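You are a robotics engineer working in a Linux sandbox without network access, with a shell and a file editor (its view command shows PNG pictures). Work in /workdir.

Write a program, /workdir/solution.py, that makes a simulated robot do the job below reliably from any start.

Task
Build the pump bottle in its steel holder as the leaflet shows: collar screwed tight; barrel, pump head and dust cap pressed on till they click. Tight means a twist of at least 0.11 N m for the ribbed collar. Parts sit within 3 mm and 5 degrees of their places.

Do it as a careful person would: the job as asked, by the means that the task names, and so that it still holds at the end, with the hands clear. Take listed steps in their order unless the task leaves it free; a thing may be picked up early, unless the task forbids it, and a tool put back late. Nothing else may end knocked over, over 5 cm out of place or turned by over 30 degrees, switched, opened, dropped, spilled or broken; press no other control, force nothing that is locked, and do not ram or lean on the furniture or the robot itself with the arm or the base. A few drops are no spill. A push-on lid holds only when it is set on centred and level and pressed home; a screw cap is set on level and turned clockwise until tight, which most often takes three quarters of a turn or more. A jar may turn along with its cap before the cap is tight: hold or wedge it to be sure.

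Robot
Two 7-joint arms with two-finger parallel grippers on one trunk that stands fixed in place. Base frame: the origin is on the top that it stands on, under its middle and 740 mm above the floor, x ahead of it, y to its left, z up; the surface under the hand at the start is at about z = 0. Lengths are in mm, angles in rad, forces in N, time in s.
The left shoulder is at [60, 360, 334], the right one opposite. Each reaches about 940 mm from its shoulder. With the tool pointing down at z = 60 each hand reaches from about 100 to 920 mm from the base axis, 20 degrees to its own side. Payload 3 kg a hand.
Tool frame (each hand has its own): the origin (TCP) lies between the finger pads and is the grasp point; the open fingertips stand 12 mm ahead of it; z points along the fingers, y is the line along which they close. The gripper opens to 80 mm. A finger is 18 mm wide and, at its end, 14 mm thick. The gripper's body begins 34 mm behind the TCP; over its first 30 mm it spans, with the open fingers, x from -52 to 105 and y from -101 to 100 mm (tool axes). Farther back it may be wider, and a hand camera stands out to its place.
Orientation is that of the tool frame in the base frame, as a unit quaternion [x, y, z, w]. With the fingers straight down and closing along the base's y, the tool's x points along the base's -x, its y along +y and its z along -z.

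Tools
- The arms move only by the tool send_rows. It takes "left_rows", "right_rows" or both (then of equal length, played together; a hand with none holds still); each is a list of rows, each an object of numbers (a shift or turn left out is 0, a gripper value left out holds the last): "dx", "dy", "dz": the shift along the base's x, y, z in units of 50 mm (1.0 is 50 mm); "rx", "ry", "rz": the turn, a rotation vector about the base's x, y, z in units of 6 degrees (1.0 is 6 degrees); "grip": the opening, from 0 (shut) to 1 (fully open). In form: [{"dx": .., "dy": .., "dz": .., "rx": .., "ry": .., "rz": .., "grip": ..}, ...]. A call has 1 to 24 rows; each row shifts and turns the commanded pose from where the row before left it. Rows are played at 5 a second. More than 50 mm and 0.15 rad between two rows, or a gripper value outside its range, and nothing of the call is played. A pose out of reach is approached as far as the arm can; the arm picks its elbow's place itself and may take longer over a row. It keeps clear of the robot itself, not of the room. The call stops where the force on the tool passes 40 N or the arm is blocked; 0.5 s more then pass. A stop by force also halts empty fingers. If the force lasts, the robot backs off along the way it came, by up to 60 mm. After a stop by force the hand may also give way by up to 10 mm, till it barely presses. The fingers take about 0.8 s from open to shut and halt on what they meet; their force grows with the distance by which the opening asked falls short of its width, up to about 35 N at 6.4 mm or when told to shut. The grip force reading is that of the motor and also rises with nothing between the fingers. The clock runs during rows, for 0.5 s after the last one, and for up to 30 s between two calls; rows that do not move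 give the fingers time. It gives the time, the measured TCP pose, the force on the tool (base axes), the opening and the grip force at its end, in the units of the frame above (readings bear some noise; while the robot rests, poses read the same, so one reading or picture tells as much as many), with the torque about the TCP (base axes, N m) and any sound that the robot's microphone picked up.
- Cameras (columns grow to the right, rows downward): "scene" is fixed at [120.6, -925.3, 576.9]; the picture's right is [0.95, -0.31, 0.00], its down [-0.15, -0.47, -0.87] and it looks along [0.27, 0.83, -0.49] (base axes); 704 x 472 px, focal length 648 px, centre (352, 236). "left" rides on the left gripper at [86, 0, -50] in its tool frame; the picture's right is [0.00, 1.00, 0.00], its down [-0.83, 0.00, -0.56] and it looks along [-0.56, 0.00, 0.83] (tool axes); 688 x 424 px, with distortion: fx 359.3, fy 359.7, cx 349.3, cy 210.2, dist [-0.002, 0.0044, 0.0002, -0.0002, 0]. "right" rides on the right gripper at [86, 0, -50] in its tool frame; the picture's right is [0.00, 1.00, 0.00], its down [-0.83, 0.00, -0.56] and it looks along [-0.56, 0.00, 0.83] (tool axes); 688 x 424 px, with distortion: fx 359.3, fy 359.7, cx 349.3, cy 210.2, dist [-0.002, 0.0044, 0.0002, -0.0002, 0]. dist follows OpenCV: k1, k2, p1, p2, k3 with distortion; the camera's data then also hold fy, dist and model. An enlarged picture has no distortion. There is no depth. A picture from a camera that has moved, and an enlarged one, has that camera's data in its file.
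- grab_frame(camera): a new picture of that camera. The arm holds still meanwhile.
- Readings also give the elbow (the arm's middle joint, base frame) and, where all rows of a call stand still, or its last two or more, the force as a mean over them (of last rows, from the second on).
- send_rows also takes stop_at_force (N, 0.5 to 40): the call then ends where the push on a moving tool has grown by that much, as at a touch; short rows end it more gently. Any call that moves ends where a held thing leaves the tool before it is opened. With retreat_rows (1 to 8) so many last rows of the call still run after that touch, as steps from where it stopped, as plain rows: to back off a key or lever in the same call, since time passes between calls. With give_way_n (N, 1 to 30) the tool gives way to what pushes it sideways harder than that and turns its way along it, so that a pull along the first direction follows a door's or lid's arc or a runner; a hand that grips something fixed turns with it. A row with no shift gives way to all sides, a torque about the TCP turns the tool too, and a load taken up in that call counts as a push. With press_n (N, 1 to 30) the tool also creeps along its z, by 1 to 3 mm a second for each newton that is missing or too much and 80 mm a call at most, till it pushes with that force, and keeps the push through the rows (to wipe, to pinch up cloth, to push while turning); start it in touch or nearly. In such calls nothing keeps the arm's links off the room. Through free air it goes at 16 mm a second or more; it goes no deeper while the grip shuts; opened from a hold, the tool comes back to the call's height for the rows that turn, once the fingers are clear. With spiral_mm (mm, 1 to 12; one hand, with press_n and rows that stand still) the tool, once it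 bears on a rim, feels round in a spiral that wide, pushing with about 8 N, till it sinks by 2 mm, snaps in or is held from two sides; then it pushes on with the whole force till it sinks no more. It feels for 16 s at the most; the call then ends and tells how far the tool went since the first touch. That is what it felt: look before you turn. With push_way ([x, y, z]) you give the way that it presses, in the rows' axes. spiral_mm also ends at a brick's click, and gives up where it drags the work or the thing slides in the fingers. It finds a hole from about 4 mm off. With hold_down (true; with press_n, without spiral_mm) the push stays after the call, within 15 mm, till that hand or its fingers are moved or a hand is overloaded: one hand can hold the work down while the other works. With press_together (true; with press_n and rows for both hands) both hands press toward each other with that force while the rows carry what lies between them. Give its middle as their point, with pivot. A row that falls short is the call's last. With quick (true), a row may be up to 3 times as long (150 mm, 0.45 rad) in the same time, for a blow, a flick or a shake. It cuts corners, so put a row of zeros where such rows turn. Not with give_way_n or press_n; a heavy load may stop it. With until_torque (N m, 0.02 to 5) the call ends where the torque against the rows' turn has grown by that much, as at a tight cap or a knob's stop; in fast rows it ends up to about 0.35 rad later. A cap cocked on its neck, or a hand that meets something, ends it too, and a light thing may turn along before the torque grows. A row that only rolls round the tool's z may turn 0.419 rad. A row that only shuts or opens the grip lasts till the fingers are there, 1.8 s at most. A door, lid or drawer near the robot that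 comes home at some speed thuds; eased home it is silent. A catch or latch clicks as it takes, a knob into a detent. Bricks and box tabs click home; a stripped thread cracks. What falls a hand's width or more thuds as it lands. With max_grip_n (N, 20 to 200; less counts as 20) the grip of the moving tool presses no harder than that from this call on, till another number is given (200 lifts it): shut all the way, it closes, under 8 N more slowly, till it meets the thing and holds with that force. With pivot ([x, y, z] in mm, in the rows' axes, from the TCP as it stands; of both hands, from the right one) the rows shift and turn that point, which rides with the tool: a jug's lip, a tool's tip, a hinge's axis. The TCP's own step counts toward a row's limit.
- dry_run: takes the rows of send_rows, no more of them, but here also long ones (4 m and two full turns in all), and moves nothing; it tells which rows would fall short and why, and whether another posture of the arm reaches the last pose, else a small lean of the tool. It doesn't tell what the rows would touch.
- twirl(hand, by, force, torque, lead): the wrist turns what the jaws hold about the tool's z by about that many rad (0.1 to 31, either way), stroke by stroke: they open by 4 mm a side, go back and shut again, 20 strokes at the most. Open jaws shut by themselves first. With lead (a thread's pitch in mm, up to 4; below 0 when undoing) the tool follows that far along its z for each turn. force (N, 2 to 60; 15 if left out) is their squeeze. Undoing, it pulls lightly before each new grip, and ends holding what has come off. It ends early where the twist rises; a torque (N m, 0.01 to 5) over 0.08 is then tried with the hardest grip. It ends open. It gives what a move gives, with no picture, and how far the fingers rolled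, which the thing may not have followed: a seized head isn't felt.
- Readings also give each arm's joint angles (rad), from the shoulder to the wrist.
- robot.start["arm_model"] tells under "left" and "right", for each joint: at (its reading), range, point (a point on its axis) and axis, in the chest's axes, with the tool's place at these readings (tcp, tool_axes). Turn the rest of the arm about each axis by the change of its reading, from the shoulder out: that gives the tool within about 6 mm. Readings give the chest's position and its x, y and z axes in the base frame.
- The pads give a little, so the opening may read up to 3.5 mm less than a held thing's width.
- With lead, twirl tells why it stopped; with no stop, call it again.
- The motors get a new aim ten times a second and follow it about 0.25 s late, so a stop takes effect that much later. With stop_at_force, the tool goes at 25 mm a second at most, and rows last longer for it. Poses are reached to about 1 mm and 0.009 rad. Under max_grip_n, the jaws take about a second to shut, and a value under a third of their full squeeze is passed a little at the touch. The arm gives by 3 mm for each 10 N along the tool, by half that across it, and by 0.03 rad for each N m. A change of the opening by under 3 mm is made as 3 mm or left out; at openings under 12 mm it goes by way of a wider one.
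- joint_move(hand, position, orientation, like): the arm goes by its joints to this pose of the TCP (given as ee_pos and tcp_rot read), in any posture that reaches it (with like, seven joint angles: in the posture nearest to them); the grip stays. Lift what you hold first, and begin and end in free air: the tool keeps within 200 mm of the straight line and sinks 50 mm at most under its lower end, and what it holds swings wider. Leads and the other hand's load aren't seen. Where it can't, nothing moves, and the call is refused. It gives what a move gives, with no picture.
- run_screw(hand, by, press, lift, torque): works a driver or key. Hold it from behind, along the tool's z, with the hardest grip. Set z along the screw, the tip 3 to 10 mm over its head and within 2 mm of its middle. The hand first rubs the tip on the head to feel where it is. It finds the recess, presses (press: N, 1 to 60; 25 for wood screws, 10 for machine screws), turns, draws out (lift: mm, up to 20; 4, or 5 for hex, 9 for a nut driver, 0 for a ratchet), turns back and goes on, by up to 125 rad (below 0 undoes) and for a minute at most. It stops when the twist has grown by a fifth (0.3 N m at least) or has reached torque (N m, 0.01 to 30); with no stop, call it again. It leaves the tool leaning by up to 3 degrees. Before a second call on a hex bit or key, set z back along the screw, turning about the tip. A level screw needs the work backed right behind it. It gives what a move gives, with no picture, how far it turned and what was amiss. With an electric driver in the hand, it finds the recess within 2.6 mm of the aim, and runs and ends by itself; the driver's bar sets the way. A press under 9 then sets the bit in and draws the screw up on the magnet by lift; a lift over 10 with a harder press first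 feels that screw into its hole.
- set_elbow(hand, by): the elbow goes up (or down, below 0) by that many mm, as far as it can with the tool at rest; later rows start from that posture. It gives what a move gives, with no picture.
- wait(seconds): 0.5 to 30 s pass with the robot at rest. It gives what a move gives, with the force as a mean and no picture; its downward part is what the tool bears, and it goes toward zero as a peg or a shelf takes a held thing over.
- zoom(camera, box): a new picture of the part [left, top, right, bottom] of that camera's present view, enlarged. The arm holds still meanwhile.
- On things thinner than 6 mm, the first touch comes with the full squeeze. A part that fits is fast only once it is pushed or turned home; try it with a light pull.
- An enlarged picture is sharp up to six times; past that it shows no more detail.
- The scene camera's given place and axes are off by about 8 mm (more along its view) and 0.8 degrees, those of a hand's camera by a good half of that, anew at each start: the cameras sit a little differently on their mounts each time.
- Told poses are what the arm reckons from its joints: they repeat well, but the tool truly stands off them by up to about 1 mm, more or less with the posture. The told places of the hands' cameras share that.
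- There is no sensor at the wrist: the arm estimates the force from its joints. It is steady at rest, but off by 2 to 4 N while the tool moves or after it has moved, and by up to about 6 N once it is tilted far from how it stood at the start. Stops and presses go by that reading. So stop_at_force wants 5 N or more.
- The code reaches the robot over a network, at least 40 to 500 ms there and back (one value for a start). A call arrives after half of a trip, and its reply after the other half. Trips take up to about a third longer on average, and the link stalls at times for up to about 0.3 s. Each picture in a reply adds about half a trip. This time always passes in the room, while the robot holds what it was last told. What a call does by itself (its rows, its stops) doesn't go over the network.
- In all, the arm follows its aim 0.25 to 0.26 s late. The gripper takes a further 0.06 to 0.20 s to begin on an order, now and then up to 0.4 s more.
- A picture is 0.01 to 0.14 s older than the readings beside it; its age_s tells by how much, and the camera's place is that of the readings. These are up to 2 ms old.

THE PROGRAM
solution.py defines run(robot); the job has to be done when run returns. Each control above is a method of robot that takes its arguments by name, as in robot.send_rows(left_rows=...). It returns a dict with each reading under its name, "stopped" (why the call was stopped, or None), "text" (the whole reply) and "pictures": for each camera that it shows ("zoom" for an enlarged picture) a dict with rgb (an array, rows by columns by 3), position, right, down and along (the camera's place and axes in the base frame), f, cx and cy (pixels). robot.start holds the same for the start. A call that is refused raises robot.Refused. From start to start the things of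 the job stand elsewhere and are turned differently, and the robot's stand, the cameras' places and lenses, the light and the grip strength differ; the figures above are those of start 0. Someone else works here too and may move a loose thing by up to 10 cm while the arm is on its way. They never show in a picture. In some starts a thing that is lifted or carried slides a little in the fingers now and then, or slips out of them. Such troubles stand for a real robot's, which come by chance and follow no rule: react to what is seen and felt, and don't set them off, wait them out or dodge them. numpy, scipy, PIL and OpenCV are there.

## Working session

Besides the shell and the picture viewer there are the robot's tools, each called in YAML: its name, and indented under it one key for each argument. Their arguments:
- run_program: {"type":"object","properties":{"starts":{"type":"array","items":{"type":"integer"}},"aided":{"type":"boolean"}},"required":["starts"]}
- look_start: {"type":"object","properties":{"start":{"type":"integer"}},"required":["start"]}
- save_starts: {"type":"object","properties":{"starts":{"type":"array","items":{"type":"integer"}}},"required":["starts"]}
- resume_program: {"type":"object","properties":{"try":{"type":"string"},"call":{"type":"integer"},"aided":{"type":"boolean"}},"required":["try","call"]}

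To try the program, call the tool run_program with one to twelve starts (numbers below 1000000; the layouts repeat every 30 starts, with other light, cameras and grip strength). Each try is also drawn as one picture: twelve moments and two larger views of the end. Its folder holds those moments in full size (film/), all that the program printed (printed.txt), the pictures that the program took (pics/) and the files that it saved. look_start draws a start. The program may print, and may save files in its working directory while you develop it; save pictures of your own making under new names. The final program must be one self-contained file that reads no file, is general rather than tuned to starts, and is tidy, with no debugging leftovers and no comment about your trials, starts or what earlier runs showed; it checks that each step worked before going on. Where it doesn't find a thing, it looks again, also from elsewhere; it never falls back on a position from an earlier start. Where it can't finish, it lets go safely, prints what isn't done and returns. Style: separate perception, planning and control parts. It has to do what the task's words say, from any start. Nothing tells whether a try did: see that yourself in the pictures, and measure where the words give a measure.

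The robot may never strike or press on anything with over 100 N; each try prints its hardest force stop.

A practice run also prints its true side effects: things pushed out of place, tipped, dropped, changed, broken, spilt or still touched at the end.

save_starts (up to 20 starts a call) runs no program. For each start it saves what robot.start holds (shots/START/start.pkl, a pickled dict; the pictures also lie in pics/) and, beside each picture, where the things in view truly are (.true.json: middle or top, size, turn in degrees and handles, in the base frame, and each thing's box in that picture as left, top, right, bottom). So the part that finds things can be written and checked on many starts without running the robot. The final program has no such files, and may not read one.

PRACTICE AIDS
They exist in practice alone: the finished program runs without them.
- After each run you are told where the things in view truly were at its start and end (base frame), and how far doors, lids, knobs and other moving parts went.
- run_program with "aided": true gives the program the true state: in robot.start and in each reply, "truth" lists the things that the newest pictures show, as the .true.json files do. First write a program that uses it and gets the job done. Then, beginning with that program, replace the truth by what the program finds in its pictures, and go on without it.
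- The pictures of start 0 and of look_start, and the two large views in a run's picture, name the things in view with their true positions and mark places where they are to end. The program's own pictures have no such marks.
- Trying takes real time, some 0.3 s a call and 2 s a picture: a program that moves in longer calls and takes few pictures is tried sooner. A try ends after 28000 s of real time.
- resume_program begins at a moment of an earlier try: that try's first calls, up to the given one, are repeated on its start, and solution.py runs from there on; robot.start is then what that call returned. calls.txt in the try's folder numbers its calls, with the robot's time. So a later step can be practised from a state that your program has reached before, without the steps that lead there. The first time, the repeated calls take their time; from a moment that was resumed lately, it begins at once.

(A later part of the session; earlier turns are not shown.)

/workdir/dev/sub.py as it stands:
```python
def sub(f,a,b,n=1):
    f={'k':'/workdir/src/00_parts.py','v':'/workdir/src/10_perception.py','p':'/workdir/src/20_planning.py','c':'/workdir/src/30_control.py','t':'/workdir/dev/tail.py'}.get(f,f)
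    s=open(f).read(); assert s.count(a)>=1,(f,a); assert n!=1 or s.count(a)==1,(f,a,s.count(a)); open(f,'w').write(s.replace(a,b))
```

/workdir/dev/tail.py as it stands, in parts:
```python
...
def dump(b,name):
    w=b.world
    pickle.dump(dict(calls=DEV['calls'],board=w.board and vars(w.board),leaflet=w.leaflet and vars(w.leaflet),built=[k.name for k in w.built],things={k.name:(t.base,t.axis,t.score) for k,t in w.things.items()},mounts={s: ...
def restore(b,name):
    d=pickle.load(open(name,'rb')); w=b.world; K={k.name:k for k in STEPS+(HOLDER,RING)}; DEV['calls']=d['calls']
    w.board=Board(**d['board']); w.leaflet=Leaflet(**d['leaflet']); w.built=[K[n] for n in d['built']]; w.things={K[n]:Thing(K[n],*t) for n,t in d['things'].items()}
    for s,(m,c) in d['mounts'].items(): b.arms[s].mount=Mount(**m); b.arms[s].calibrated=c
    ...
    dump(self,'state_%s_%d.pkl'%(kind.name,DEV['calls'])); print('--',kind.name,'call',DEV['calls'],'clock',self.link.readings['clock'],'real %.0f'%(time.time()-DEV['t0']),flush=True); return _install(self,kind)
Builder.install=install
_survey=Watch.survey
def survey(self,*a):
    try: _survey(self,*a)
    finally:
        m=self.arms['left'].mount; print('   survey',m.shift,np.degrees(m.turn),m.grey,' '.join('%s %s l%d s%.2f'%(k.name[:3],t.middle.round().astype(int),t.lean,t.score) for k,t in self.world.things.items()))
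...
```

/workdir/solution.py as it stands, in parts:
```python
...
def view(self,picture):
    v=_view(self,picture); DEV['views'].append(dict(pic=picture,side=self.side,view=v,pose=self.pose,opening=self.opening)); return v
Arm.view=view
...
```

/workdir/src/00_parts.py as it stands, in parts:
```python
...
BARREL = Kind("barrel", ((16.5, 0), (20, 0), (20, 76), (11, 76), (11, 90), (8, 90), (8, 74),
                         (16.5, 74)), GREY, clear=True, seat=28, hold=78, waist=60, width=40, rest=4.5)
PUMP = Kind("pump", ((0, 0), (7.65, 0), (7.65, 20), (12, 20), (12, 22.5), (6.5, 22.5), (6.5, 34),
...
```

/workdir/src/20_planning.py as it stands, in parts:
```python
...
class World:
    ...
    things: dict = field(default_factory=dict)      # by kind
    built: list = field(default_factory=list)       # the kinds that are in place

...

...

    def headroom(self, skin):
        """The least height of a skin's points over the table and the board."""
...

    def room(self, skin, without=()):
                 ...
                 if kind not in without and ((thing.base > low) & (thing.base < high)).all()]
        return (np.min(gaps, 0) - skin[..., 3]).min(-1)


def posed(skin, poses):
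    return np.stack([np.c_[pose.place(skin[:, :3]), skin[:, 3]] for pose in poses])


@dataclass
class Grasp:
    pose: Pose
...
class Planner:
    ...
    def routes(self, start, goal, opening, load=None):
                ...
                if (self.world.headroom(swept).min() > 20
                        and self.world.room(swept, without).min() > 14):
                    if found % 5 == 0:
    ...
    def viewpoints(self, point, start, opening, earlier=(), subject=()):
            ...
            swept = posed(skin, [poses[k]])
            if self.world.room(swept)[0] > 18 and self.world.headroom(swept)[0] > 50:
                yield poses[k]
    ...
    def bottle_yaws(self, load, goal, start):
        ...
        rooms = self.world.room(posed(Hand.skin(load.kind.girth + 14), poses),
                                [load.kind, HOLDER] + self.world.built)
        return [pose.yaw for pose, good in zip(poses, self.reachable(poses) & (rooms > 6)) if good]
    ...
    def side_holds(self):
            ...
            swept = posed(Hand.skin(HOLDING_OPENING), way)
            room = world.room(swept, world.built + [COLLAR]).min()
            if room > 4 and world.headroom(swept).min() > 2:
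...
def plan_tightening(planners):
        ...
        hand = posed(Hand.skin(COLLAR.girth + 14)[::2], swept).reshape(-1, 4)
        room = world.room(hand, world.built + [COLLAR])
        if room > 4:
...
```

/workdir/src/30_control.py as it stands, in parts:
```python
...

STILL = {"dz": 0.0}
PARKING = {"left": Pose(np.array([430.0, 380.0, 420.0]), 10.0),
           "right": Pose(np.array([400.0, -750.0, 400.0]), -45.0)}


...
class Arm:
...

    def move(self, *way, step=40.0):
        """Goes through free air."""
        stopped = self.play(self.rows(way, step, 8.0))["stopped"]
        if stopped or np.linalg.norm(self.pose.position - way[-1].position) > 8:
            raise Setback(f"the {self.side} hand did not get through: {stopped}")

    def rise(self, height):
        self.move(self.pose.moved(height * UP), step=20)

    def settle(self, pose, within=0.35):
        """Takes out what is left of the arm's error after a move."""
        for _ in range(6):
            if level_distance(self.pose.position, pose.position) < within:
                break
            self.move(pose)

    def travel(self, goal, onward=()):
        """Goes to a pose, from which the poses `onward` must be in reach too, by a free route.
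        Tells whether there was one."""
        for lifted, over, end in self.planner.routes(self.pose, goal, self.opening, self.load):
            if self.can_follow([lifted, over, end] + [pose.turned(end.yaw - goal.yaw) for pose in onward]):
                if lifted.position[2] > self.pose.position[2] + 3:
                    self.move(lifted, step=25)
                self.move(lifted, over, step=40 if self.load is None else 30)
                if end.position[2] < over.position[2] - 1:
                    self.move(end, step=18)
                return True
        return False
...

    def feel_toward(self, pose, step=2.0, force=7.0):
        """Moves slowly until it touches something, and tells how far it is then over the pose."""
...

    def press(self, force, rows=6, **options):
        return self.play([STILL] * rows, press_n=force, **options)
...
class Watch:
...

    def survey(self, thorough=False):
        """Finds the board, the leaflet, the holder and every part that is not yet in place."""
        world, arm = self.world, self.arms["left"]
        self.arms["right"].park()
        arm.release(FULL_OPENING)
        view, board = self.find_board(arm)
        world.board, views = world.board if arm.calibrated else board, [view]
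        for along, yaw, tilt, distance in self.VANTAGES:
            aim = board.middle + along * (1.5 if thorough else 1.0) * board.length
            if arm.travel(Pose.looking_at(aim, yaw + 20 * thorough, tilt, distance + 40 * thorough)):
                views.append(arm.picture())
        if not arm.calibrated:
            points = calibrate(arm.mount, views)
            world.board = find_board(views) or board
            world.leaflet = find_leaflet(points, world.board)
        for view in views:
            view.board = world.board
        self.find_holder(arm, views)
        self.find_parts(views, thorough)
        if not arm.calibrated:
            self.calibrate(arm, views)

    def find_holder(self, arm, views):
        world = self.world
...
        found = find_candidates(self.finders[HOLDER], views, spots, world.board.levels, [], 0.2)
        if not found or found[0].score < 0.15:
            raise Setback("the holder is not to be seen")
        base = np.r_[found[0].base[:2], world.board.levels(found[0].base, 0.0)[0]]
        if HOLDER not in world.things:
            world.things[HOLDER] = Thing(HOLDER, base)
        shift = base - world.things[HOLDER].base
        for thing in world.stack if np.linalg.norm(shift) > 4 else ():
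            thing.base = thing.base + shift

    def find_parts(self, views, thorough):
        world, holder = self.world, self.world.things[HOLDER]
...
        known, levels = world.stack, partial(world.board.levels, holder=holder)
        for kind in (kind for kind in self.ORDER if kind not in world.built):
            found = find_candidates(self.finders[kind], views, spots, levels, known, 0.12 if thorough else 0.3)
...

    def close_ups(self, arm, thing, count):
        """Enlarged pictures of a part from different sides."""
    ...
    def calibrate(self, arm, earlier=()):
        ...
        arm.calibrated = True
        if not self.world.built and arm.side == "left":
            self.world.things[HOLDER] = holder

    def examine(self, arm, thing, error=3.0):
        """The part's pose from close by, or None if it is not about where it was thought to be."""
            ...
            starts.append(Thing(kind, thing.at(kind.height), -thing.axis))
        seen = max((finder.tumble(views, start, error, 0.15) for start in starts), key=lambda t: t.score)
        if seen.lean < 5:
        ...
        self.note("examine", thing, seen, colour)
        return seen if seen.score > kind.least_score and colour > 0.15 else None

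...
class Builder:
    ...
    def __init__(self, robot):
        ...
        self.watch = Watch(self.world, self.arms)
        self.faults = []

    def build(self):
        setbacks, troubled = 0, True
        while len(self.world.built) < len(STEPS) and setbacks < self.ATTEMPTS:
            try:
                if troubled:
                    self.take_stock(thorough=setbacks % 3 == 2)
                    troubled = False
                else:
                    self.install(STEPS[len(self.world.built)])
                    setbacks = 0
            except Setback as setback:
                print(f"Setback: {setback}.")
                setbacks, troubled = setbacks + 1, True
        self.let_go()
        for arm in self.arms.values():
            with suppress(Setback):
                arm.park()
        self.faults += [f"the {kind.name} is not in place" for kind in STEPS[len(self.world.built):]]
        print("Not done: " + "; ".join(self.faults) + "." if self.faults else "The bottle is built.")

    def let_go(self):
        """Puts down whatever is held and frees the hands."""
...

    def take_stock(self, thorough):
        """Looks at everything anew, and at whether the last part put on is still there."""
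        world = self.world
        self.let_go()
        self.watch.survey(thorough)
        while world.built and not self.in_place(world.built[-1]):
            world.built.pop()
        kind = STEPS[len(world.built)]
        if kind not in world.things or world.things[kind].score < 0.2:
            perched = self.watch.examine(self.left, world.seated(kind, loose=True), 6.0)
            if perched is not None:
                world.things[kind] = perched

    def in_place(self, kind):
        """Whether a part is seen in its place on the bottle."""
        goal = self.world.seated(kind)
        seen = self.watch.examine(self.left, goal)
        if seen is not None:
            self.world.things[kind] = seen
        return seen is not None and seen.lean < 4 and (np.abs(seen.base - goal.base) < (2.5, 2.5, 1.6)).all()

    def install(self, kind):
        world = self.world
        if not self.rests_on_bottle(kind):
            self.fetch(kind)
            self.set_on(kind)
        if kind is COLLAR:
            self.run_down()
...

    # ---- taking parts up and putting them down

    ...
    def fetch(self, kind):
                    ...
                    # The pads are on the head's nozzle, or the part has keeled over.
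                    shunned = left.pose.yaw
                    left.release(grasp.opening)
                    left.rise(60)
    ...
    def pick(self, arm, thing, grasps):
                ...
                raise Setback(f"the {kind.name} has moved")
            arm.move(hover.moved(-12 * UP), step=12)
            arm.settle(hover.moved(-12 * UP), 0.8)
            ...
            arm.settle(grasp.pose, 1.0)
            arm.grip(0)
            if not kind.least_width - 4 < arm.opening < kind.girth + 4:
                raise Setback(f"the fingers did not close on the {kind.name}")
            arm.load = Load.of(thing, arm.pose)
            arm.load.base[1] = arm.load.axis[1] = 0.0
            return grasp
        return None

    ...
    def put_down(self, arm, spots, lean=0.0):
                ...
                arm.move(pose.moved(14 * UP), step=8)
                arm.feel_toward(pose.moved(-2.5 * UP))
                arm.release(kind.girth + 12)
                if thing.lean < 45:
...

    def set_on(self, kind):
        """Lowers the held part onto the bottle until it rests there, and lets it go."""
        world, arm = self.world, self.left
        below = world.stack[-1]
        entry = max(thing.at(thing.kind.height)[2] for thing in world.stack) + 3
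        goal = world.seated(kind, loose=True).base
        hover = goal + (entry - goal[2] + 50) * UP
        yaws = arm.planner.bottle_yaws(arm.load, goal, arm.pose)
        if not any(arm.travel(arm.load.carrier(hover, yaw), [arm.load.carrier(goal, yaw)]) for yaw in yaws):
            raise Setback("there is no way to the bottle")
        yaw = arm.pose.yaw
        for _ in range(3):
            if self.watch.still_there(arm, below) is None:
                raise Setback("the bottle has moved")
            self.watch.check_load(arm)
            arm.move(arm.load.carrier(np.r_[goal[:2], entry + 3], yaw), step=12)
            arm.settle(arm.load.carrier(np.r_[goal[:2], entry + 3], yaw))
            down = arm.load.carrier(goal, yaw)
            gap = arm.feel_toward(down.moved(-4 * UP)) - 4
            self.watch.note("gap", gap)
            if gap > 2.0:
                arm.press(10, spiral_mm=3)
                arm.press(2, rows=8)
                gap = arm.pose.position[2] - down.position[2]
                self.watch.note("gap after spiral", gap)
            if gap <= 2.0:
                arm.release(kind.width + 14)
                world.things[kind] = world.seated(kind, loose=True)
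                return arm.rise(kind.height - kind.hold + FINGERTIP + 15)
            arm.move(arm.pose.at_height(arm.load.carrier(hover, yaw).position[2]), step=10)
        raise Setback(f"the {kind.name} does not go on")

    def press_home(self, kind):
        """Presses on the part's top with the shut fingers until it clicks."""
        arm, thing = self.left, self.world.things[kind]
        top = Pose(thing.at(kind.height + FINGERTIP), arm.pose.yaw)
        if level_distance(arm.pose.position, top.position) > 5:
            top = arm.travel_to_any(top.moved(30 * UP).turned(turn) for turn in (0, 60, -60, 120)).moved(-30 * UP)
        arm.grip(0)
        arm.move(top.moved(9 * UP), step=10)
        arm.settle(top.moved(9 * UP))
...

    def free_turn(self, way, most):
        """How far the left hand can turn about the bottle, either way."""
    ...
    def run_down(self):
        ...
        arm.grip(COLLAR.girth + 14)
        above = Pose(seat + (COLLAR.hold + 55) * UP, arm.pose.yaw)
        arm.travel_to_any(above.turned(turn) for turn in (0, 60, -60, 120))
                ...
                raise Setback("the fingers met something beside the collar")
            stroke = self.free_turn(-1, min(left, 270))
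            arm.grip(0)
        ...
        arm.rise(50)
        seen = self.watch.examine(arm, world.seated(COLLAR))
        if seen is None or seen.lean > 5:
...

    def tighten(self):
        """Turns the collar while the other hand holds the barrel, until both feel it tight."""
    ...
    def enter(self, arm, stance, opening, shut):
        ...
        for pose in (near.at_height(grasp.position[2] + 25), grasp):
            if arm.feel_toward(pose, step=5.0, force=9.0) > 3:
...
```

```bash
cd /workdir/runs/026_start22 && sed -n 14,24p printed.txt | cut -c1-200; tail -12 printed.txt | cut -c1-200; sed -n 118,150p log.txt | cut -c1-220; tail -8 log.txt | cut -c1-220; sed -n 140,146p calls.txt
```

```text
   #8 90 load piston [ 247.59 -118.78  102.32] d [0.12 0.25 0.42] l1.1 s0.49 x0.37 err [0.47 0.14 0.56]
    98 gap -0.001315695893694624
   #9 106 examine piston [ 247.36 -119.21   43.66] d [0.18 0.22 0.66] l0.0 s0.33 x1.00 err [ 0.36 -0.21  0.91]
The piston is in place.
-- barrel call 106 clock 138.3 real 135
   #10 112 examine barrel [337.66  29.66   9.  ] d [-0.72 -0.53 -0.37] l0.0 s0.16 x0.55 err [ 0.66 -0.34  0.  ]
   #11 116 still barrel [337.91  30.27   9.  ] d [0.24 0.61 0.  ] l0.0 s0.16 x0.00 err [0.91 0.27 0.  ]
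   #12 124 still piston [ 247.33 -119.46   43.66] d [-0.03 -0.25  0.  ] l0.0 s0.42 x0.00 err [ 0.33 -0.46  0.91]
   #13 125 load barrel [ 247.35 -119.55  112.27] d [-0.26 -0.1   1.87] l0.3 s0.17 x0.10 err [-0.44 -0.56  1.27]
    134 gap 1.9667065089467286
    141 press gap -0.19999999999998863
    192 press 30 [ 249.4 -122.4  138.7] [-1.7  4.9 29.8] None
Setback: the left hand did not get through: None.
   survey [ 2.42  0.43 -1.72] [-0.84 -0.48  0.12] [0.03 0.01] hol [ 247 -120   18] l0 s0.46 foo [ 247 -119   34] l0 s0.45 pis [ 248 -121   51] l0 s0.31 col [ 215 -208   22] l5 s0.15 hea [337 -34  23] 
   #16 223 examine piston [ 248.   -121.24   44.03] d [ 0.82 -1.82  1.03] l0.0 s0.31 x0.08 err [0.   0.76 1.28]
   #17 229 examine foot [ 247.84 -121.11   18.41] d [ 0.43 -1.29 -0.59] l0.0 s0.25 x0.05 err [ 0.84 -0.11 -1.09]
-- foot call 229 clock 305.5 real 366
   #18 235 examine foot [ 247.67 -121.05   23.19] d [ 0.27 -1.23  4.19] l0.0 s0.16 x0.05 err [ 0.67 -0.05  3.69]
Setback: the foot is not seen in its place.
   survey [ 2.42  0.43 -1.72] [-0.84 -0.48  0.12] [0.03 0.01] hol [ 247 -120   18] l0 s0.46 foo [340 -42  22] l176 s0.13 col [ 215 -208   21] l2 s0.18 hea [337 -34  24] l1 s0.42 rin [ 223 -239   16] l
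   #19 266 examine foot [ 247.88 -121.3    32.82] d [ 0.48 -1.49 13.82] l0.0 s0.22 x0.00 err [ 0.88 -0.3  13.32]
-- foot call 266 clock 356.1 real 415
   #20 272 examine foot [331.35 -41.9   37.22] d [-9.34  0.11  1.05] l170.0 s0.13 x0.63 err [ 66.42  63.83 -30.06]
118 154.2 send_rows left 9 {'stop_at_force': 8.0} [338.   29.6  86.9] 30.7 0.1 0.1 [-0.9, 0.3, -0.3] 54.1  
119 156.0 send_rows left 1  [338.   29.6  87.1] 30.7 0.1 0.0 [-0.8, 0.5, -0.3] 38.8  
120 157.1 send_rows left 2  [337.3  30.  111.7] 30.7 0.1 0.1 [-3.1, 0.1, -1.0] 38.8  
121 157.1 dry_run left 4  [337.3  30.  111.7] 30.7 0.1 0.1 [-3.1, 0.1, -1.0] 38.8  
122 158.2 send_rows left 1  [337.2  30.  132.2] 30.7 0.1 0.1 [-0.7, -0.7, -1.6] 38.8  
123 160.4 send_rows left 8  [ 247.9 -119.5  188.5] 30.7 0.1 0.1 [-0.2, 0.6, -1.8] 38.8  
124 160.4 zoom left 0  [ 247.9 -119.5  188.5] 30.7 0.1 0.1 [-0.2, 0.6, -1.8] 38.8  
125 160.4 zoom left 0  [ 247.9 -119.5  188.5] 30.7 0.1 0.1 [-0.2, 0.6, -1.8] 38.8  
126 163.6 send_rows left 5  [ 247.7 -118.7  140.5] 30.7 -0.0 -0.3 [-0.7, 0.7, 0.4] 38.8  
127 164.4 send_rows left 1  [ 246.5 -119.2  140.4] 30.7 -0.6 -0.2 [-0.9, 0.6, 1.0] 38.8  
128 165.3 send_rows left 1  [ 248.3 -119.3  140.3] 30.7 0.1 0.1 [-0.4, -0.7, -0.1] 38.8  
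129 166.2 send_rows left 1  [ 248.3 -119.4  140.4] 30.7 0.1 0.1 [-0.5, -0.6, 0.0] 38.8  
130 167.1 send_rows left 1  [ 246.7 -119.3  141.6] 30.7 -0.4 0.2 [0.4, -0.5, -0.3] 38.8  
131 167.9 send_rows left 1  [ 248.  -118.6  140. ] 30.7 -0.0 -0.4 [-0.4, -1.7, -1.4] 38.8  
132 168.8 send_rows left 1  [ 246.9 -119.4  139.6] 30.7 -0.6 0.3 [-1.4, 0.7, -2.0] 38.8  
133 172.1 send_rows left 13 {'stop_at_force': 7.0} [ 248.4 -119.4  119.8] 30.7 -0.2 -0.3 [-1.1, 1.8, -0.3] 38.8 stopped in row 13 (left hand): the force on the tool changed 
134 173.5 send_rows left 4 {'stop_at_force': 7.0} [ 248.3 -119.4  119.7] 30.7 -0.0 -0.3 [-0.5, 0.9, 1.5] 38.8 stopped in row 4 (left hand): the force on the tool changed  
135 174.7 send_rows left 1  [ 248.4 -119.5  119.7] 30.7 0.0 0.3 [-0.9, 1.1, 1.0] 54.1  
136 175.8 send_rows left 2  [ 247.9 -119.2  158.7] 30.7 -0.0 0.1 [-1.0, 0.3, -0.6] 54.1  
137 177.3 send_rows left 1  [ 248.  -119.2  158.4] 30.7 0.0 0.3 [-1.0, 0.4, -0.6] 0.0  
138 178.2 send_rows left 1  [ 247.9 -119.1  152.8] 30.7 -0.0 -0.4 [-2.5, -0.7, 0.8] 0.0  
139 179.2 send_rows left 1  [ 247.4 -119.2  152.3] 30.7 0.1 0.1 [-1.7, -0.1, 0.5] 0.0  
140 181.4 send_rows left 9 {'stop_at_force': 7.0} [ 247.3 -120.1  143.7] 30.7 0.1 0.1 [-1.5, 0.0, 1.3] 0.0 stopped in row 8 (left hand): the force on the tool changed  
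141 182.9 send_rows left 4 {'stop_at_force': 7.0} [ 247.6 -119.6  143.3] 30.7 0.1 0.0 [-0.9, -0.7, -0.3] 0.0 stopped in row 4 (left hand): the force on the tool changed  
142 185.2 send_rows left 8 {'press_n': 14} [ 247.6 -120.6  141.7] 30.7 0.2 -0.2 [-0.5, 1.0, 14.1] 0.0  
143 187.4 send_rows left 8 {'press_n': 20} [ 248.  -121.6  138.9] 30.7 0.2 -0.2 [-1.7, 2.0, 20.9] 0.0  ['heard:snap']
144 188.5 send_rows left 2  [ 246.6 -119.   169.5] 30.7 0.3 -0.3 [0.3, -0.4, -0.7] 0.0  
145 190.1 send_rows right 1  [ 400.  -749.9  400.5] -44.9 0.2 0.2 [0.6, 2.6, 1.4] 79.9  
146 191.4 send_rows left 1  [ 246.6 -119.2  169.3] 30.7 0.2 -0.2 [0.4, -0.5, -0.7] 11.9  
147 193.3 send_rows left 6  [ 247.4 -118.9  279.1] 30.7 0.3 -0.3 [-0.2, -0.7, -1.2] 11.9  
148 194.8 send_rows left 1  [ 247.5 -118.9  278.9] 30.7 0.2 -0.2 [-0.2, -0.7, -0.8] 79.9  
149 194.8 dry_run left 3  [ 247.5 -118.9  278.9] 30.7 0.2 -0.2 [-0.2, -0.7, -0.8] 79.9  
150 196.4 send_rows left 3  [ 246.7 -119.1  340.3] 30.7 0.3 -0.3 [-1.4, -0.8, -1.3] 79.9  
271 370.0 send_rows left 9  [351.8 -41.8 116. ] -179.3 0.0 0.0 [-0.3, -1.0, -0.1] 79.9  
272 370.0 zoom left 0  [351.8 -41.8 116. ] -179.3 0.0 0.0 [-0.3, -1.0, -0.1] 79.9  
273 370.0 dry_run left 3  [351.8 -41.8 116. ] -179.3 0.0 0.0 [-0.3, -1.0, -0.1] 79.9  
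274 373.6 send_rows left 6  [370.4 -54.1 110.9] 150.4 -14.7 0.2 [-1.9, -0.3, -0.9] 79.9  
275 373.6 zoom left 0  [370.4 -54.1 110.9] 150.4 -14.7 0.2 [-1.9, -0.3, -0.9] 79.9  
276 373.6 dry_run left 4  [370.4 -54.1 110.9] 150.4 -14.7 0.2 [-1.9, -0.3, -0.9] 79.9  
277 376.6 send_rows left 9  [339.1 -73.  111.1] 90.0 -15.1 0.0 [-1.3, 0.0, 0.7] 79.9  
278 376.6 zoom left 0  [339.1 -73.  111.1] 90.0 -15.1 0.0 [-1.3, 0.0, 0.7] 79.9  
140 181.4 s send_rows
141 182.9 s send_rows
142 185.2 s send_rows
143 187.4 s send_rows
144 188.5 s send_rows
145 190.1 s send_rows
146 191.4 s send_rows
```

View /workdir/runs/026_start22/film.png

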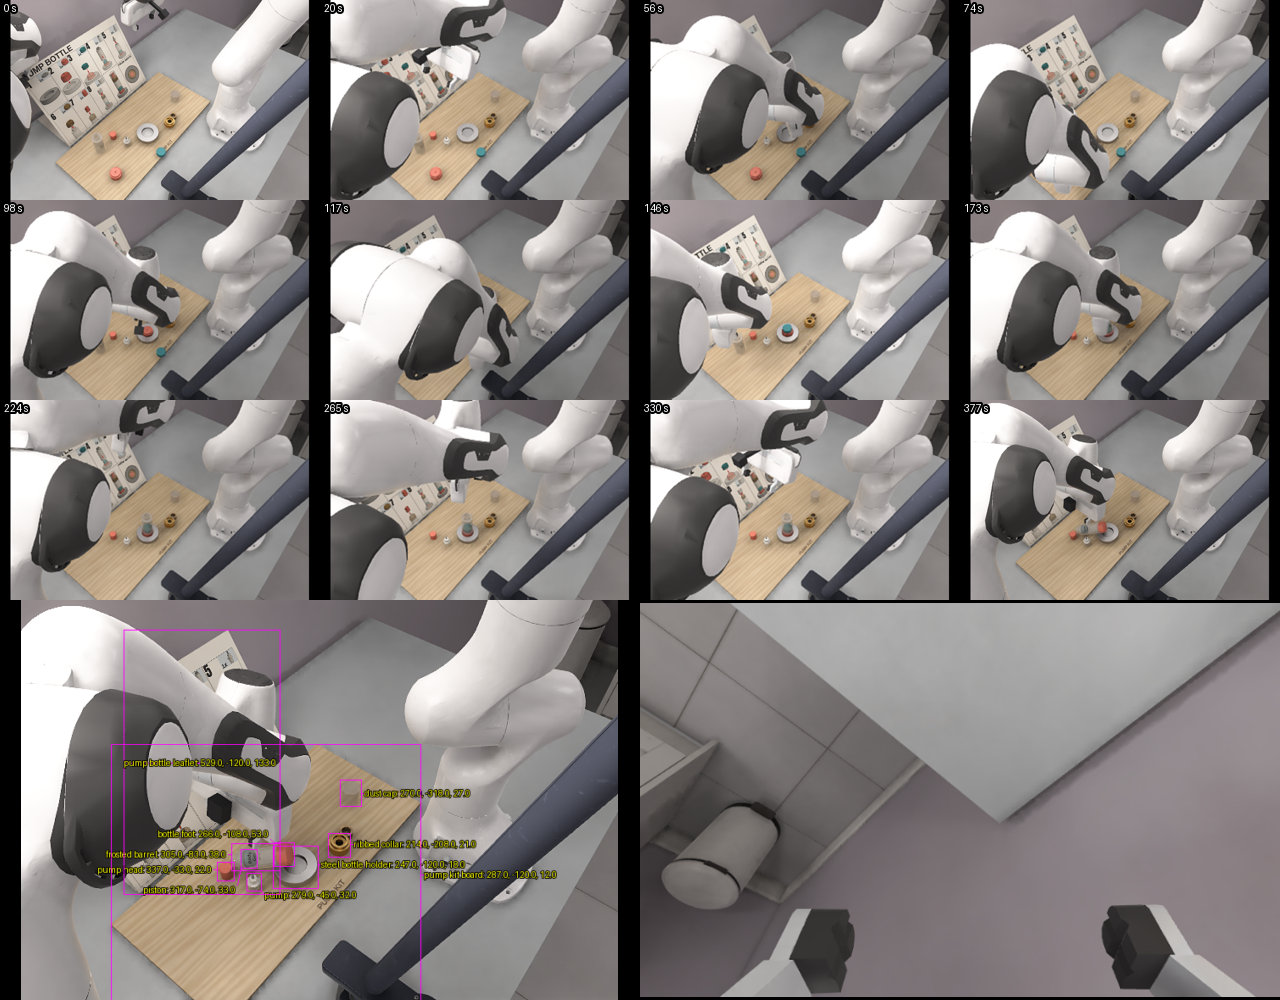

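```bash
cd /workdir && free -m | head -2; cat /sys/fs/cgroup/memory.max 2>/dev/null; python - <<'EOF'
exec(open('dev/sub.py').read())
sub('t',"opening=self.opening)); return v","opening=self.opening)); del DEV['views'][:-2]; return v")
EOF
cat > dev/exp1.py <<'EOF'
def run(robot):
    b=Builder(robot); arm=b.left; b.arms['right'].park()
    rnd=np.random.default_rng(0)
    for P in (Pose(np.array([247.,-120,260]),30),Pose(np.array([420.,-100,330]),-40)):
      for name,gain,step,rot in (('g1 s4',1,4,0),('g.5 s4',.5,4,0),('g1 s8',1,8,0),('g.6 s2',.6,2,0),('g0',0,4,0)):
        out=[]
        for rep in range(2):
            arm.move(P.moved(np.r_[rnd.uniform(-30,30,2),40])); arm.move(P.moved(10*UP)); e=[]
            for k in range(8):
                err=(P.position-arm.pose.place(30*UP))[:2]; e.append(np.hypot(*err))
                g=gain if k<6 else 0
                arm.play([{'dx':g*err[0]/100,'dy':g*err[1]/100,'dz':-step/100}]*2, **({'stop_at_force':7} if k>=6 else {}))
            e.append(level_distance(P.position,arm.pose.place(30*UP)))
            out.append(' '.join('%.1f'%x for x in e))
        print(name,' | '.join(out))
EOF
cat src/*.py dev/exp1.py > solution.py
cat > dev/showfit.py <<'EOF'
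from P import *
K={k.name:k for k in STEPS+(HOLDER,RING)}
def load(f):
    d=pickle.load(open(f,'rb')); m=Mount(**d['mount']); B=Board(**d['board'])
    d['views']=[View(p,m,h,B) for p,h,*_ in d['pics']]; d['k']=K[d['kind']]; return d
if __name__=='__main__':
    ims=[]
    for f in sys.argv[1:]:
        d=load(f)
        for v in d['views']:
            im=draw(v,[Thing(d['k'],*d['seen'])]); e=(255-255*v.edges[0]).astype(np.uint8)
            ims.append(np.hstack([v.rgb[:,::1,::-1][:,110:-110],im[:,110:-110],cv2.cvtColor(e,cv2.COLOR_GRAY2BGR)[:,110:-110]]))
    cv2.imwrite('/tmp/m.png',np.vstack(ims))
EOF
cd dev && python showfit.py ../runs/026_start22/fit010.pkl ../runs/026_start22/fit013.pkl
```

```text
               total        used        free      shared  buff/cache   available
Mem:            3984         270        3770          13         134        3713
```

run_program:
  starts: [22]
  aided: true

```text
start 22: the program ran to its end; ended at 220 s after 203 calls; force stops 0; side effects: none; picture: runs/027_start22/film.png
truly, at the start (base frame, mm): steel bottle holder middle [247.0, -120.0, 18.0], turned -90.0 degrees; bottle foot middle [227.0, 64.0, 24.0], turned 114.0 degrees; piston middle [162.0, -91.0, 16.0], turned 65.0 degrees; pump middle [279.0, -45.0, 32.0], turned -55.0 degrees; frosted barrel middle [337.0, 30.0, 54.0], turned -90.0 degrees; ribbed collar middle [214.0, -208.0, 21.0], turned 121.0 degrees; pump head middle [337.0, -33.0, 22.0], turned 131.0 degrees; dust cap middle [270.0, -318.0, 27.0], turned -117.0 degrees; pump bottle leaflet middle [529.0, -120.0, 133.0], turned -90.0 degrees; pump kit board middle [287.0, -120.0, 12.0], turned -90.0 degrees
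truly, at the end (base frame, mm): steel bottle holder middle [247.0, -120.0, 18.0], turned -90.0 degrees; bottle foot middle [227.0, 64.0, 24.0], turned 114.0 degrees; piston middle [162.0, -91.0, 16.0], turned 65.0 degrees; pump middle [279.0, -45.0, 32.0], turned -55.0 degrees; frosted barrel middle [337.0, 30.0, 54.0], turned -90.0 degrees; ribbed collar middle [214.0, -208.0, 21.0], turned 121.0 degrees; pump head middle [337.0, -33.0, 22.0], turned 131.0 degrees; dust cap middle [270.0, -318.0, 27.0], turned -117.0 degrees; pump bottle leaflet middle [529.0, -120.0, 133.0], turned -90.0 degrees; pump kit board middle [287.0, -120.0, 12.0], turned -90.0 degrees
g1 s4 0.4 0.3 0.4 0.5 0.3 0.3 0.4 0.4 0.1 | 0.8 0.4 0.2 0.1 0.2 0.7 0.2 0.3 0.4
g.5 s4 1.1 0.7 0.4 0.9 0.2 0.4 0.3 0.4 0.4 | 1.1 0.4 0.2 0.2 0.1 0.4 0.6 0.2 0.1
g1 s8 1.0 0.5 0.6 0.6 0.6 0.6 0.5 0.3 0.1 | 0.4 0.5 0.3 0.1 1.0 0.4 0.2 0.3 0.1
g.6 s2 0.4 0.4 0.8 0.4 0.5 0.3 0.2 0.2 0.1 | 0.5 0.3 0.3 0.5 0.3 0.2 0.4 0.2 0.4
g0 0.7 0.6 0.5 0.5 0.8 0.8 0.8 1.2 0.9 | 0.6 0.4 0.6 0.6 0.4 0.6 0.6 0.5 0.6
g1 s4 0.3 0.4 0.1 0.2 0.3 0.8 0.1 0.2 0.2 | 0.4 0.8 0.7 0.9 0.7 0.6 0.8 0.5 0.5
g.5 s4 0.2 0.3 0.1 0.1 0.4 0.5 0.6 0.4 0.3 | 0.5 0.4 0.4 0.7 1.0 0.7 0.5 0.5 0.6
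g1 s8 0.3 0.4 0.5 0.6 0.9 0.4 0.8 0.8 0.7 | 0.8 0.6 0.4 0.3 0.6 0.1 0.2 0.2 0.3
g.6 s2 0.2 0.5 0.3 0.2 0.2 0.4 0.8 0.6 0.6 | 1.0 0.6 0.9 0.6 0.6 0.1 0.3 0.4 0.3
g0 0.9 0.6 1.0 0.5 0.7 0.8 0.5 0.7 0.7 | 0.5 0.3 0.5 0.4 0.5 0.6 0.5 0.5 0.7
```

View /tmp/m.png

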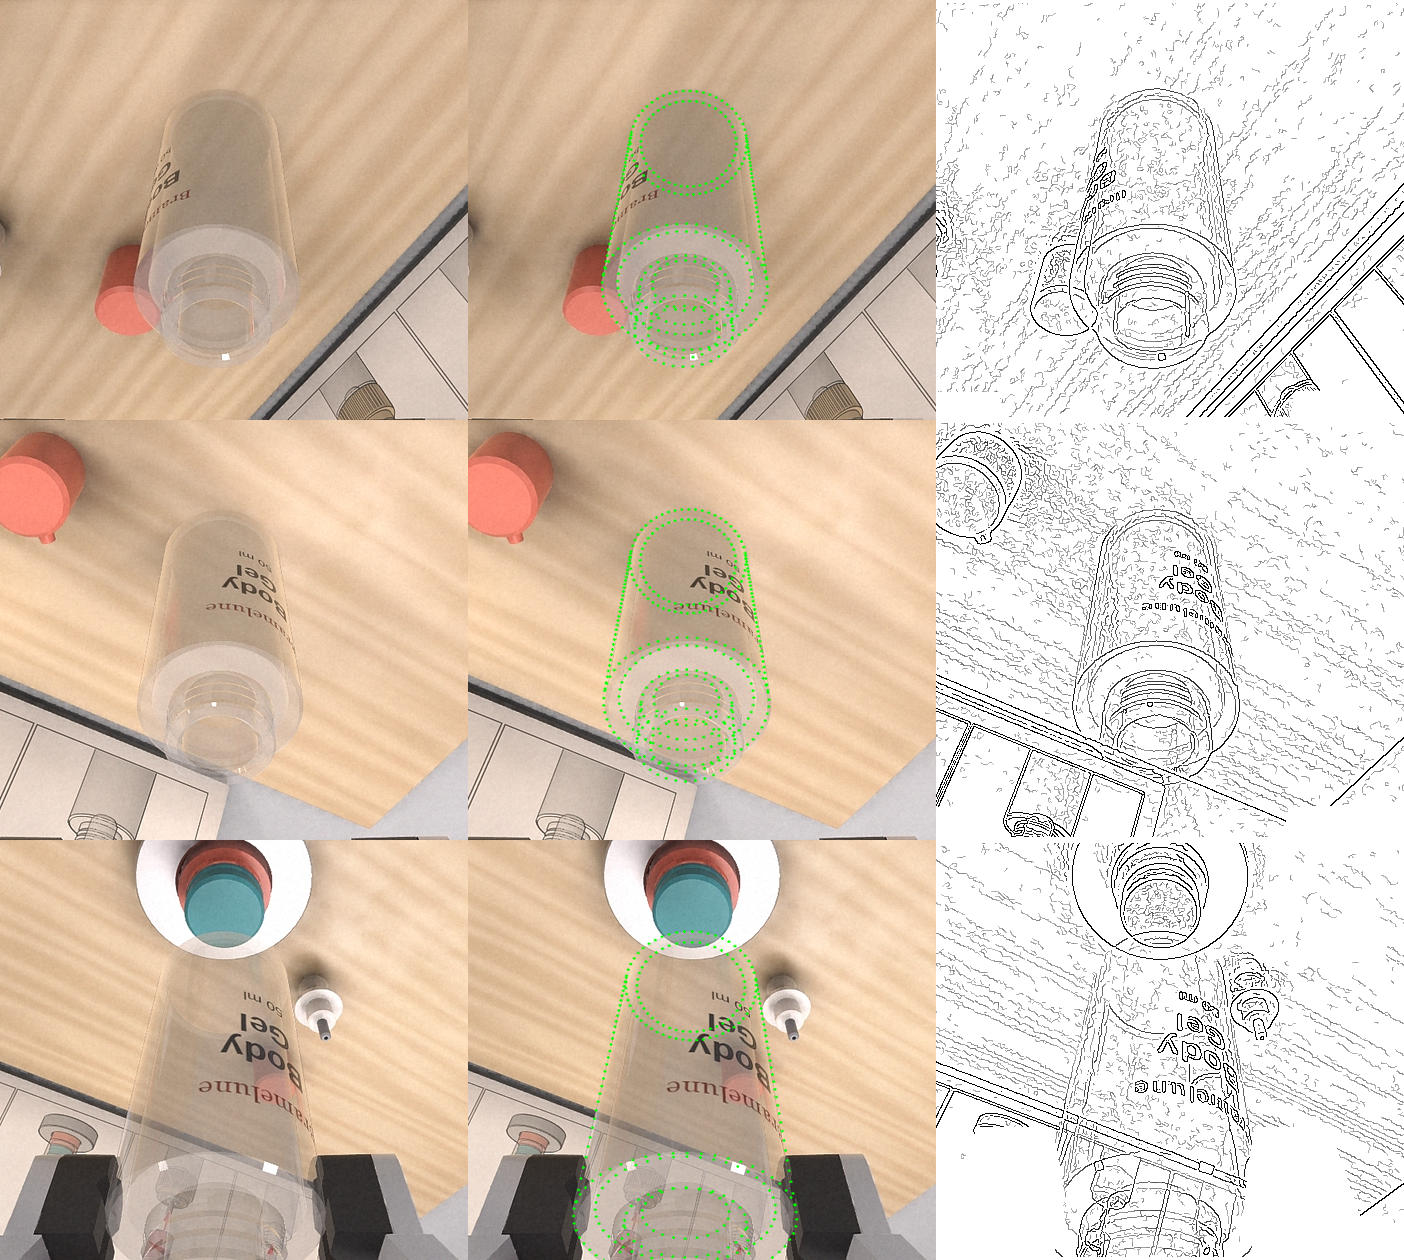

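```bash
cd /workdir && python - <<'EOF'
exec(open('dev/sub.py').read())
def between(f,a,b,new):
    f={'k':'/workdir/src/00_parts.py','v':'/workdir/src/10_perception.py','p':'/workdir/src/20_planning.py','c':'/workdir/src/30_control.py','t':'/workdir/dev/tail.py'}.get(f,f)
    s=open(f).read(); assert s.count(a)==1,(a,s.count(a)); i=s.index(a); j=s.index(b,i); open(f,'w').write(s[:i]+new+s[j:])
import inspect
open('dev/sub.py','a').write('''def between(f,a,b,new):
    f={'k':'/workdir/src/00_parts.py','v':'/workdir/src/10_perception.py','p':'/workdir/src/20_planning.py','c':'/workdir/src/30_control.py','t':'/workdir/dev/tail.py'}.get(f,f)
    s=open(f).read(); assert s.count(a)==1,(a,s.count(a)); i=s.index(a); j=s.index(b,i); open(f,'w').write(s[:i]+new+s[j:])
''')
between('p','    built: list = field','    def headroom','''    mounted: tuple = ()                             # the kinds that are on the bottle
    reached: tuple = ()                             # the kinds that have ever been brought there

    @property
    def stack(self):
        return [self.things[kind] for kind in (HOLDER,) + self.mounted]

    def seated(self, kind, loose=False):
        """Where a part belongs; `loose`: where it stands before it is pressed or screwed."""
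        stack = self.stack
        below = stack[min(STEPS.index(kind), len(stack) - 1)]
        return Thing(kind, np.r_[below.base[:2], stack[0].base[2] + kind.seat + loose * kind.rest])

    def seat_gap(self, thing):
        """How far a part stands over its seat; infinite if it is not upright on the bottle."""
        offset = thing.base - self.seated(thing.kind).base
        on = thing.lean < 5 and np.hypot(*offset[:2]) < 3 and -2 < offset[2] < thing.kind.rest + 2.5
        return offset[2] if on else np.inf

    def mount(self, top):
        """Notes that a part is the topmost one on the bottle, with all earlier ones under it."""
        under = STEPS[:STEPS.index(top.kind)]
        for kind in under[len(self.mounted):]:
            self.things[kind] = Thing(kind, top.base + (kind.seat - top.kind.seat) * UP)
        self.things[top.kind], self.mounted = top, under + (top.kind,)

''')
sub('p','''        return (np.min(gaps, 0) - skin[..., 3]).min(-1)

''','''        return (np.min(gaps, 0) - skin[..., 3]).min(-1)

    def air(self, skin, without=()):
        """The same, but also to all that may be on the bottle without having been seen there."""
        gaps = [self.seated(kind, loose=True).distance(skin[..., :3]) - skin[..., 3]
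                for kind in self.reached if kind not in without]
        return np.min([self.room(skin, without)] + [gap.min(-1) for gap in gaps], 0)

''')
sub('p','self.world.room(swept, without).min() > 14','self.world.air(swept, without).min() > 14')
sub('p','self.world.room(swept)[0] > 18','self.world.air(swept)[0] > 18')
sub('p','[load.kind, HOLDER] + self.world.built)','(HOLDER,) + self.world.mounted)')
sub('p','world.room(swept, world.built + [COLLAR])','world.room(swept, world.mounted)')
sub('p','world.room(hand, world.built + [COLLAR])','world.room(hand, world.mounted)')

between('c','    def move(self, *way','    def travel(self','''    def move(self, *way, step=40.0):
        """Goes through free air."""
        for way in (way, way[-1:]):
            stopped = self.play(self.rows(way, step, 8.0))["stopped"]
            if stopped:
                break
            if np.linalg.norm(self.pose.position - way[-1].position) < 5:
                return
        raise Setback(f"the {self.side} hand did not get through: {stopped}")

    def rise(self, height):
        self.move(self.pose.moved(height * UP), step=20)

    def shift(self, way, step, **options):
        count = int(np.linalg.norm(way) / step) + 1
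        return self.play([dict(zip(("dx", "dy", "dz"), (way / 50 / count).tolist()))] * count, **options)

    def line_up(self, target, within, point=np.zeros(3)):
        """Lowers a point of the tool to a target. The arm's sideways error is taken out on the
        last millimetres, while the joints keep moving and do not stick."""
        for _ in range(4):
            for height in (12, 8, 4, 0):
                self.shift(target + height * UP - self.pose.place(point), 12 if height == 12 else 3)
                if height < 8 and level_distance(self.pose.place(point), target) < within:
                    return

''')
between('c','    def feel_toward','    def press(self','''    def feel(self, way, step=2.0, force=7.0):
        """Moves slowly until it touches something, and tells how much of the way is left."""
        goal = self.pose.position + way
        for _ in range(3):
            before = self.pose.position
            stopped = self.shift(way, step, stop_at_force=force)["stopped"]
            way = unit(way) * ((goal - self.pose.position) @ unit(way))
            if not stopped or np.linalg.norm(self.pose.position - before) < 4:
                return np.linalg.norm(way) * bool(stopped)
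        return np.linalg.norm(way)

    def feel_down(self, point, floor, **options):
        """Lowers a point of the tool until something is touched or the point is 4 mm under the
        floor, and tells how high over the floor it then is."""
        self.feel((floor - 4 - self.pose.place(point)[2]) * UP, **options)
        return self.pose.place(point)[2] - floor

''')
between('c','    def survey(self','    def close_ups','''    def survey(self, thorough=False):
        """Finds the board, the leaflet, the holder and the loose parts, and gives the views."""
        world, arm = self.world, self.arms["left"]
        self.arms["right"].park()
        arm.release(FULL_OPENING)
        view, board = self.find_board(arm)
        world.board, views = world.board if arm.calibrated else board, [view]
        for along, yaw, tilt, distance in self.VANTAGES:
            aim = board.middle + along * (1.5 if thorough else 1.0) * board.length
            if arm.travel(Pose.looking_at(aim, yaw + 20 * thorough, tilt, distance + 40 * thorough)):
                views.append(arm.picture())
        if not arm.calibrated:
            points = calibrate(arm.mount, views)
            world.board = find_board(views) or board
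            world.leaflet = find_leaflet(points, world.board)
        for view in views:
            view.board = world.board
        self.find_holder(views)
        self.find_parts(views, thorough)
        if not arm.calibrated:
            self.calibrate(arm, views)
        return views

    def find_holder(self, views):
        world = self.world
        spots = possible_spots(views, world.board, world.leaflet)
        found = find_candidates(self.finders[HOLDER], views, spots, world.board.levels, [], 0.2)
        if not found or found[0].score < 0.15:
            raise Setback("the holder is not to be seen")
        base = np.r_[found[0].base[:2], world.board.levels(found[0].base, 0.0)[0]]
        if HOLDER not in world.things:
            world.things[HOLDER] = Thing(HOLDER, base)
        shift = base - world.things[HOLDER].base
        if np.linalg.norm(shift) > 4:
            for thing in world.stack:
                thing.base = thing.base + shift

    def find_parts(self, views, thorough):
        world, holder = self.world, self.world.things[HOLDER]
        spots = possible_spots(views, world.board, world.leaflet, holder)
        known, levels = world.stack, partial(world.board.levels, holder=holder)
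        for kind in (kind for kind in self.ORDER if kind not in world.mounted):
            found = find_candidates(self.finders[kind], views, spots, levels, known, 0.12 if thorough else 0.3)
            self.candidates[kind] = found
            world.things.pop(kind, None)
            if found:
                world.things[kind] = found[0]
                known += [found[0]] if found[0].score > kind.least_score else []

    def inspect_bottle(self):
        """Finds out which is the topmost part on the bottle."""
        world = self.world
        for kind in reversed(world.reached):
            elsewhere = world.things.get(kind)
            if elsewhere is None or elsewhere.score < 1.3 * kind.least_score or world.seat_gap(elsewhere) < 9:
                if self.seat_gap(kind) < np.inf:
                    return
        world.mounted = ()

    def seat_gap(self, kind):
        """Looks how far a part stands over its seat; infinite if it is not seen on the bottle."""
        guess = self.world.seated(kind)
        seen = self.examine(self.arms["left"], replace(guess, base=guess.at(kind.rest / 3)), least_colour=-1)
        gap = np.inf if seen is None else self.world.seat_gap(seen)
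        if gap < np.inf:
            self.world.mount(seen)
        return gap

''')
sub('c','if not self.world.built and arm.side','if not self.world.reached and arm.side')
sub('c','def examine(self, arm, thing, error=3.0):','def examine(self, arm, thing, least_colour=0.15):')
sub('c','finder.tumble(views, start, error, 0.15)','finder.tumble(views, start, 3.0, 0.2 if start.lean > 10 else 0.08)')
sub('c','and colour > 0.15 else','and colour > least_colour else')
sub('c','''        self.faults = []
''','''        self.finished, self.faults = 0, []
''')
between('c','    def build(self)','    def let_go','''    def build(self):
        setbacks, troubled = 0, True
        while self.finished < len(STEPS) and setbacks < self.ATTEMPTS:
            try:
                if troubled:
                    self.take_stock(thorough=setbacks % 3 == 2)
                    troubled = False
                else:
                    self.install(STEPS[self.finished])
                    setbacks = 0
            except Setback as setback:
                print(f"Setback: {setback}.")
                setbacks, troubled = setbacks + 1, True
        self.let_go()
        for arm in self.arms.values():
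            with suppress(Setback):
                arm.park()
        self.faults += [f"the {kind.name} is not in place" for kind in STEPS[self.finished:]]
        print("Not done: " + "; ".join(self.faults) + "." if self.faults else "The bottle is built.")

''')
between('c','    def take_stock','    # ---- taking parts up','''    def take_stock(self, thorough):
        """Looks at everything anew, and at how far the bottle has got."""
        world = self.world
        self.let_go()
        views, before = self.watch.survey(thorough), world.mounted
        self.watch.inspect_bottle()
        count = len(world.mounted)
        if count < len(before):
            self.watch.find_parts(views, thorough)
        sound = count == 0 or count <= self.finished and world.seat_gap(world.stack[-1]) < SEATED
        self.finished = count if sound else count - 1

    def install(self, kind):
        if kind not in self.world.mounted:
            self.fetch(kind)
            self.set_on(kind)
        if kind is COLLAR:
            self.run_down()
            self.tighten()
        elif kind.rest:
            self.press_home(kind)
        if self.watch.seat_gap(kind) > SEATED:
            raise Setback(f"the {kind.name} is not seen in its place")
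        self.finished += 1
        print(f"The {kind.name} is in place.")

''')
sub('c','''STILL = {"dz": 0.0}
''','''STILL = {"dz": 0.0}
TCP = np.zeros(3)
SEATED = 2.0                # mm by which a part that is in place may seem to stand too high
''')
sub('c','point=np.zeros(3))','point=TCP)')
between('c','''            arm.move(hover.moved(-12 * UP), step=12)''','''            arm.grip(0)
            if not kind.least''','''            arm.line_up(hover.position - 16 * UP, 0.8)
            if arm.feel((grasp.pose.position[2] - arm.pose.position[2]) * UP, 4.0, 8.0) > 2.5:
                raise Setback(f"the fingers met something beside the {kind.name}")
''')
sub('c','''            arm.load.base[1] = arm.load.axis[1] = 0.0
''','''            arm.load.base[1] = arm.load.axis[1] = 0.0
            del self.world.things[kind]
''')
sub('c','''                    shunned = left.pose.yaw
''','''                    shunned, world.things[kind] = left.pose.yaw, thing
''')
sub('c','''                arm.feel_toward(pose.moved(-2.5 * UP))
''','''                arm.feel_down(TCP, pose.position[2])
''')
between('c','    def set_on(self','    def free_turn','''    def set_on(self, kind):
        """Lowers the held part onto the bottle until it rests there, and lets it go."""
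        world, arm = self.world, self.left
        below, goal = world.stack[-1], world.seated(kind, loose=True).base
        entry = np.r_[goal[:2], max(thing.at(thing.kind.height)[2] for thing in world.stack) + 3]
        hover = entry + 50 * UP
        yaws = arm.planner.bottle_yaws(arm.load, goal, arm.pose)
        if not any(arm.travel(arm.load.carrier(hover, yaw), [arm.load.carrier(goal, yaw)]) for yaw in yaws):
            raise Setback("there is no way to the bottle")
        yaw = arm.pose.yaw
        world.reached = max(world.reached, world.mounted + (kind,), key=len)
        for _ in range(3):
            if self.watch.still_there(arm, below) is None:
                raise Setback("the bottle has moved")
            self.watch.check_load(arm)
            arm.move(arm.load.carrier(entry + 20 * UP, yaw), step=12)
            arm.line_up(entry, 0.3, arm.load.base)
            gap = arm.feel_down(arm.load.base, goal[2])
            self.watch.note("gap", gap, arm.pose.place(arm.load.base) - goal)
            if gap > 2.5:
                arm.press(10, spiral_mm=3)
                arm.press(2, rows=8)
                gap = arm.pose.place(arm.load.base)[2] - goal[2]
                self.watch.note("gap after spiral", gap, arm.pose.place(arm.load.base) - goal)
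            if gap <= 2.5:
                arm.release(kind.width + 14)
                world.mount(world.seated(kind, loose=True))
                return arm.rise(kind.height - kind.hold + FINGERTIP + 15)
            arm.move(arm.pose.at_height(arm.load.carrier(hover, yaw).position[2]), step=10)
        raise Setback(f"the {kind.name} does not go on")

    def go_over(self, point):
        """Brings the left hand, fingers down, to a point over the bottle."""
        arm = self.left
        if level_distance(arm.pose.position, point) < 5 and abs(arm.pose.tilt) < 5:
            arm.move(Pose(point, arm.pose.yaw), step=12)
        else:
            arm.travel_to_any(Pose(point, arm.pose.yaw + turn) for turn in (0, 60, -60, 120, -120))

    def press_home(self, kind):
        """Presses on the part's top with the shut fingers until it clicks."""
        arm, top = self.left, self.world.seated(kind, loose=True).at(kind.height + FINGERTIP)
        self.go_over(top + 20 * UP)
        arm.grip(0)
        arm.line_up(top + 5 * UP, 0.6)
        gap = arm.feel_down(TCP, top[2] - kind.rest)
        self.watch.note("press gap", gap)
        if gap > kind.rest + 3.5:
            raise Setback(f"the {kind.name} stands too high to be pressed")
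        for force in (14, 20, 25, 30, 30):
            reply = arm.press(force, rows=8)
            self.watch.note("press", force, arm.pose.position - top, arm.read("force"), reply.get("heard"))
            if "snap" in reply.get("heard", ""):
                break
        arm.rise(40)

''')
between('c','''        above = Pose(seat + (COLLAR.hold + 55)''','''            stroke = self.free_turn(-1''','''        self.go_over(seat + (COLLAR.hold + 45) * UP)
        arm.line_up(seat + (COLLAR.hold + 28) * UP, 0.6)
        left = 360 * height / THREAD_PITCH + 20
        for _ in range(6):
            if left < 5:
                break
            arm.move(arm.pose, arm.pose.turned(self.free_turn(1, 270)))
            grasp = seat + (COLLAR.hold + 2 + THREAD_PITCH * left / 360) * UP
            if arm.feel(grasp - arm.pose.position, step=4.0, force=8.0) > 3:
                raise Setback("the fingers met something beside the collar")
''')
between('c','''        seen = self.watch.examine(arm, world.seated(COLLAR))''','''    def tighten''','''        if self.watch.seat_gap(COLLAR) > SEATED:
            raise Setback("the collar has not gone down its thread")

''')
sub('c','''            if arm.feel_toward(pose, step=5.0, force=9.0) > 3:
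                return False
            arm.settle(pose)
''','''            if arm.feel(pose.position - arm.pose.position, step=5.0, force=9.0) > 3:
                return False
''')
sub('k','''seat=28, hold=78, waist=60, width=40, rest=4.5)''','''seat=28, hold=78, waist=60, width=40, rest=4.5,
              least_score=0.11)''')
sub('t','built=[k.name for k in w.built]','built=(len(w.mounted),len(w.reached),b.finished)')
sub('t',"w.built=[K[n] for n in d['built']]","w.mounted,w.reached,b.finished=STEPS[:d['built'][0]],STEPS[:d['built'][1]],d['built'][2]")
sub('t','    try: _survey(self,*a)','    try: return _survey(self,*a)')
sub('t',"""Builder.install=install""","""Builder.install=install
_tighten=Builder.tighten
def tighten(self):
    dump(self,'state_tighten_%d.pkl'%DEV['calls']); return _tighten(self)
Builder.tighten=tighten""")
EOF
grep -n "settle\|feel_toward\|\.built" src/*; ./build.sh dev
```

```text
1979 solution.py
```

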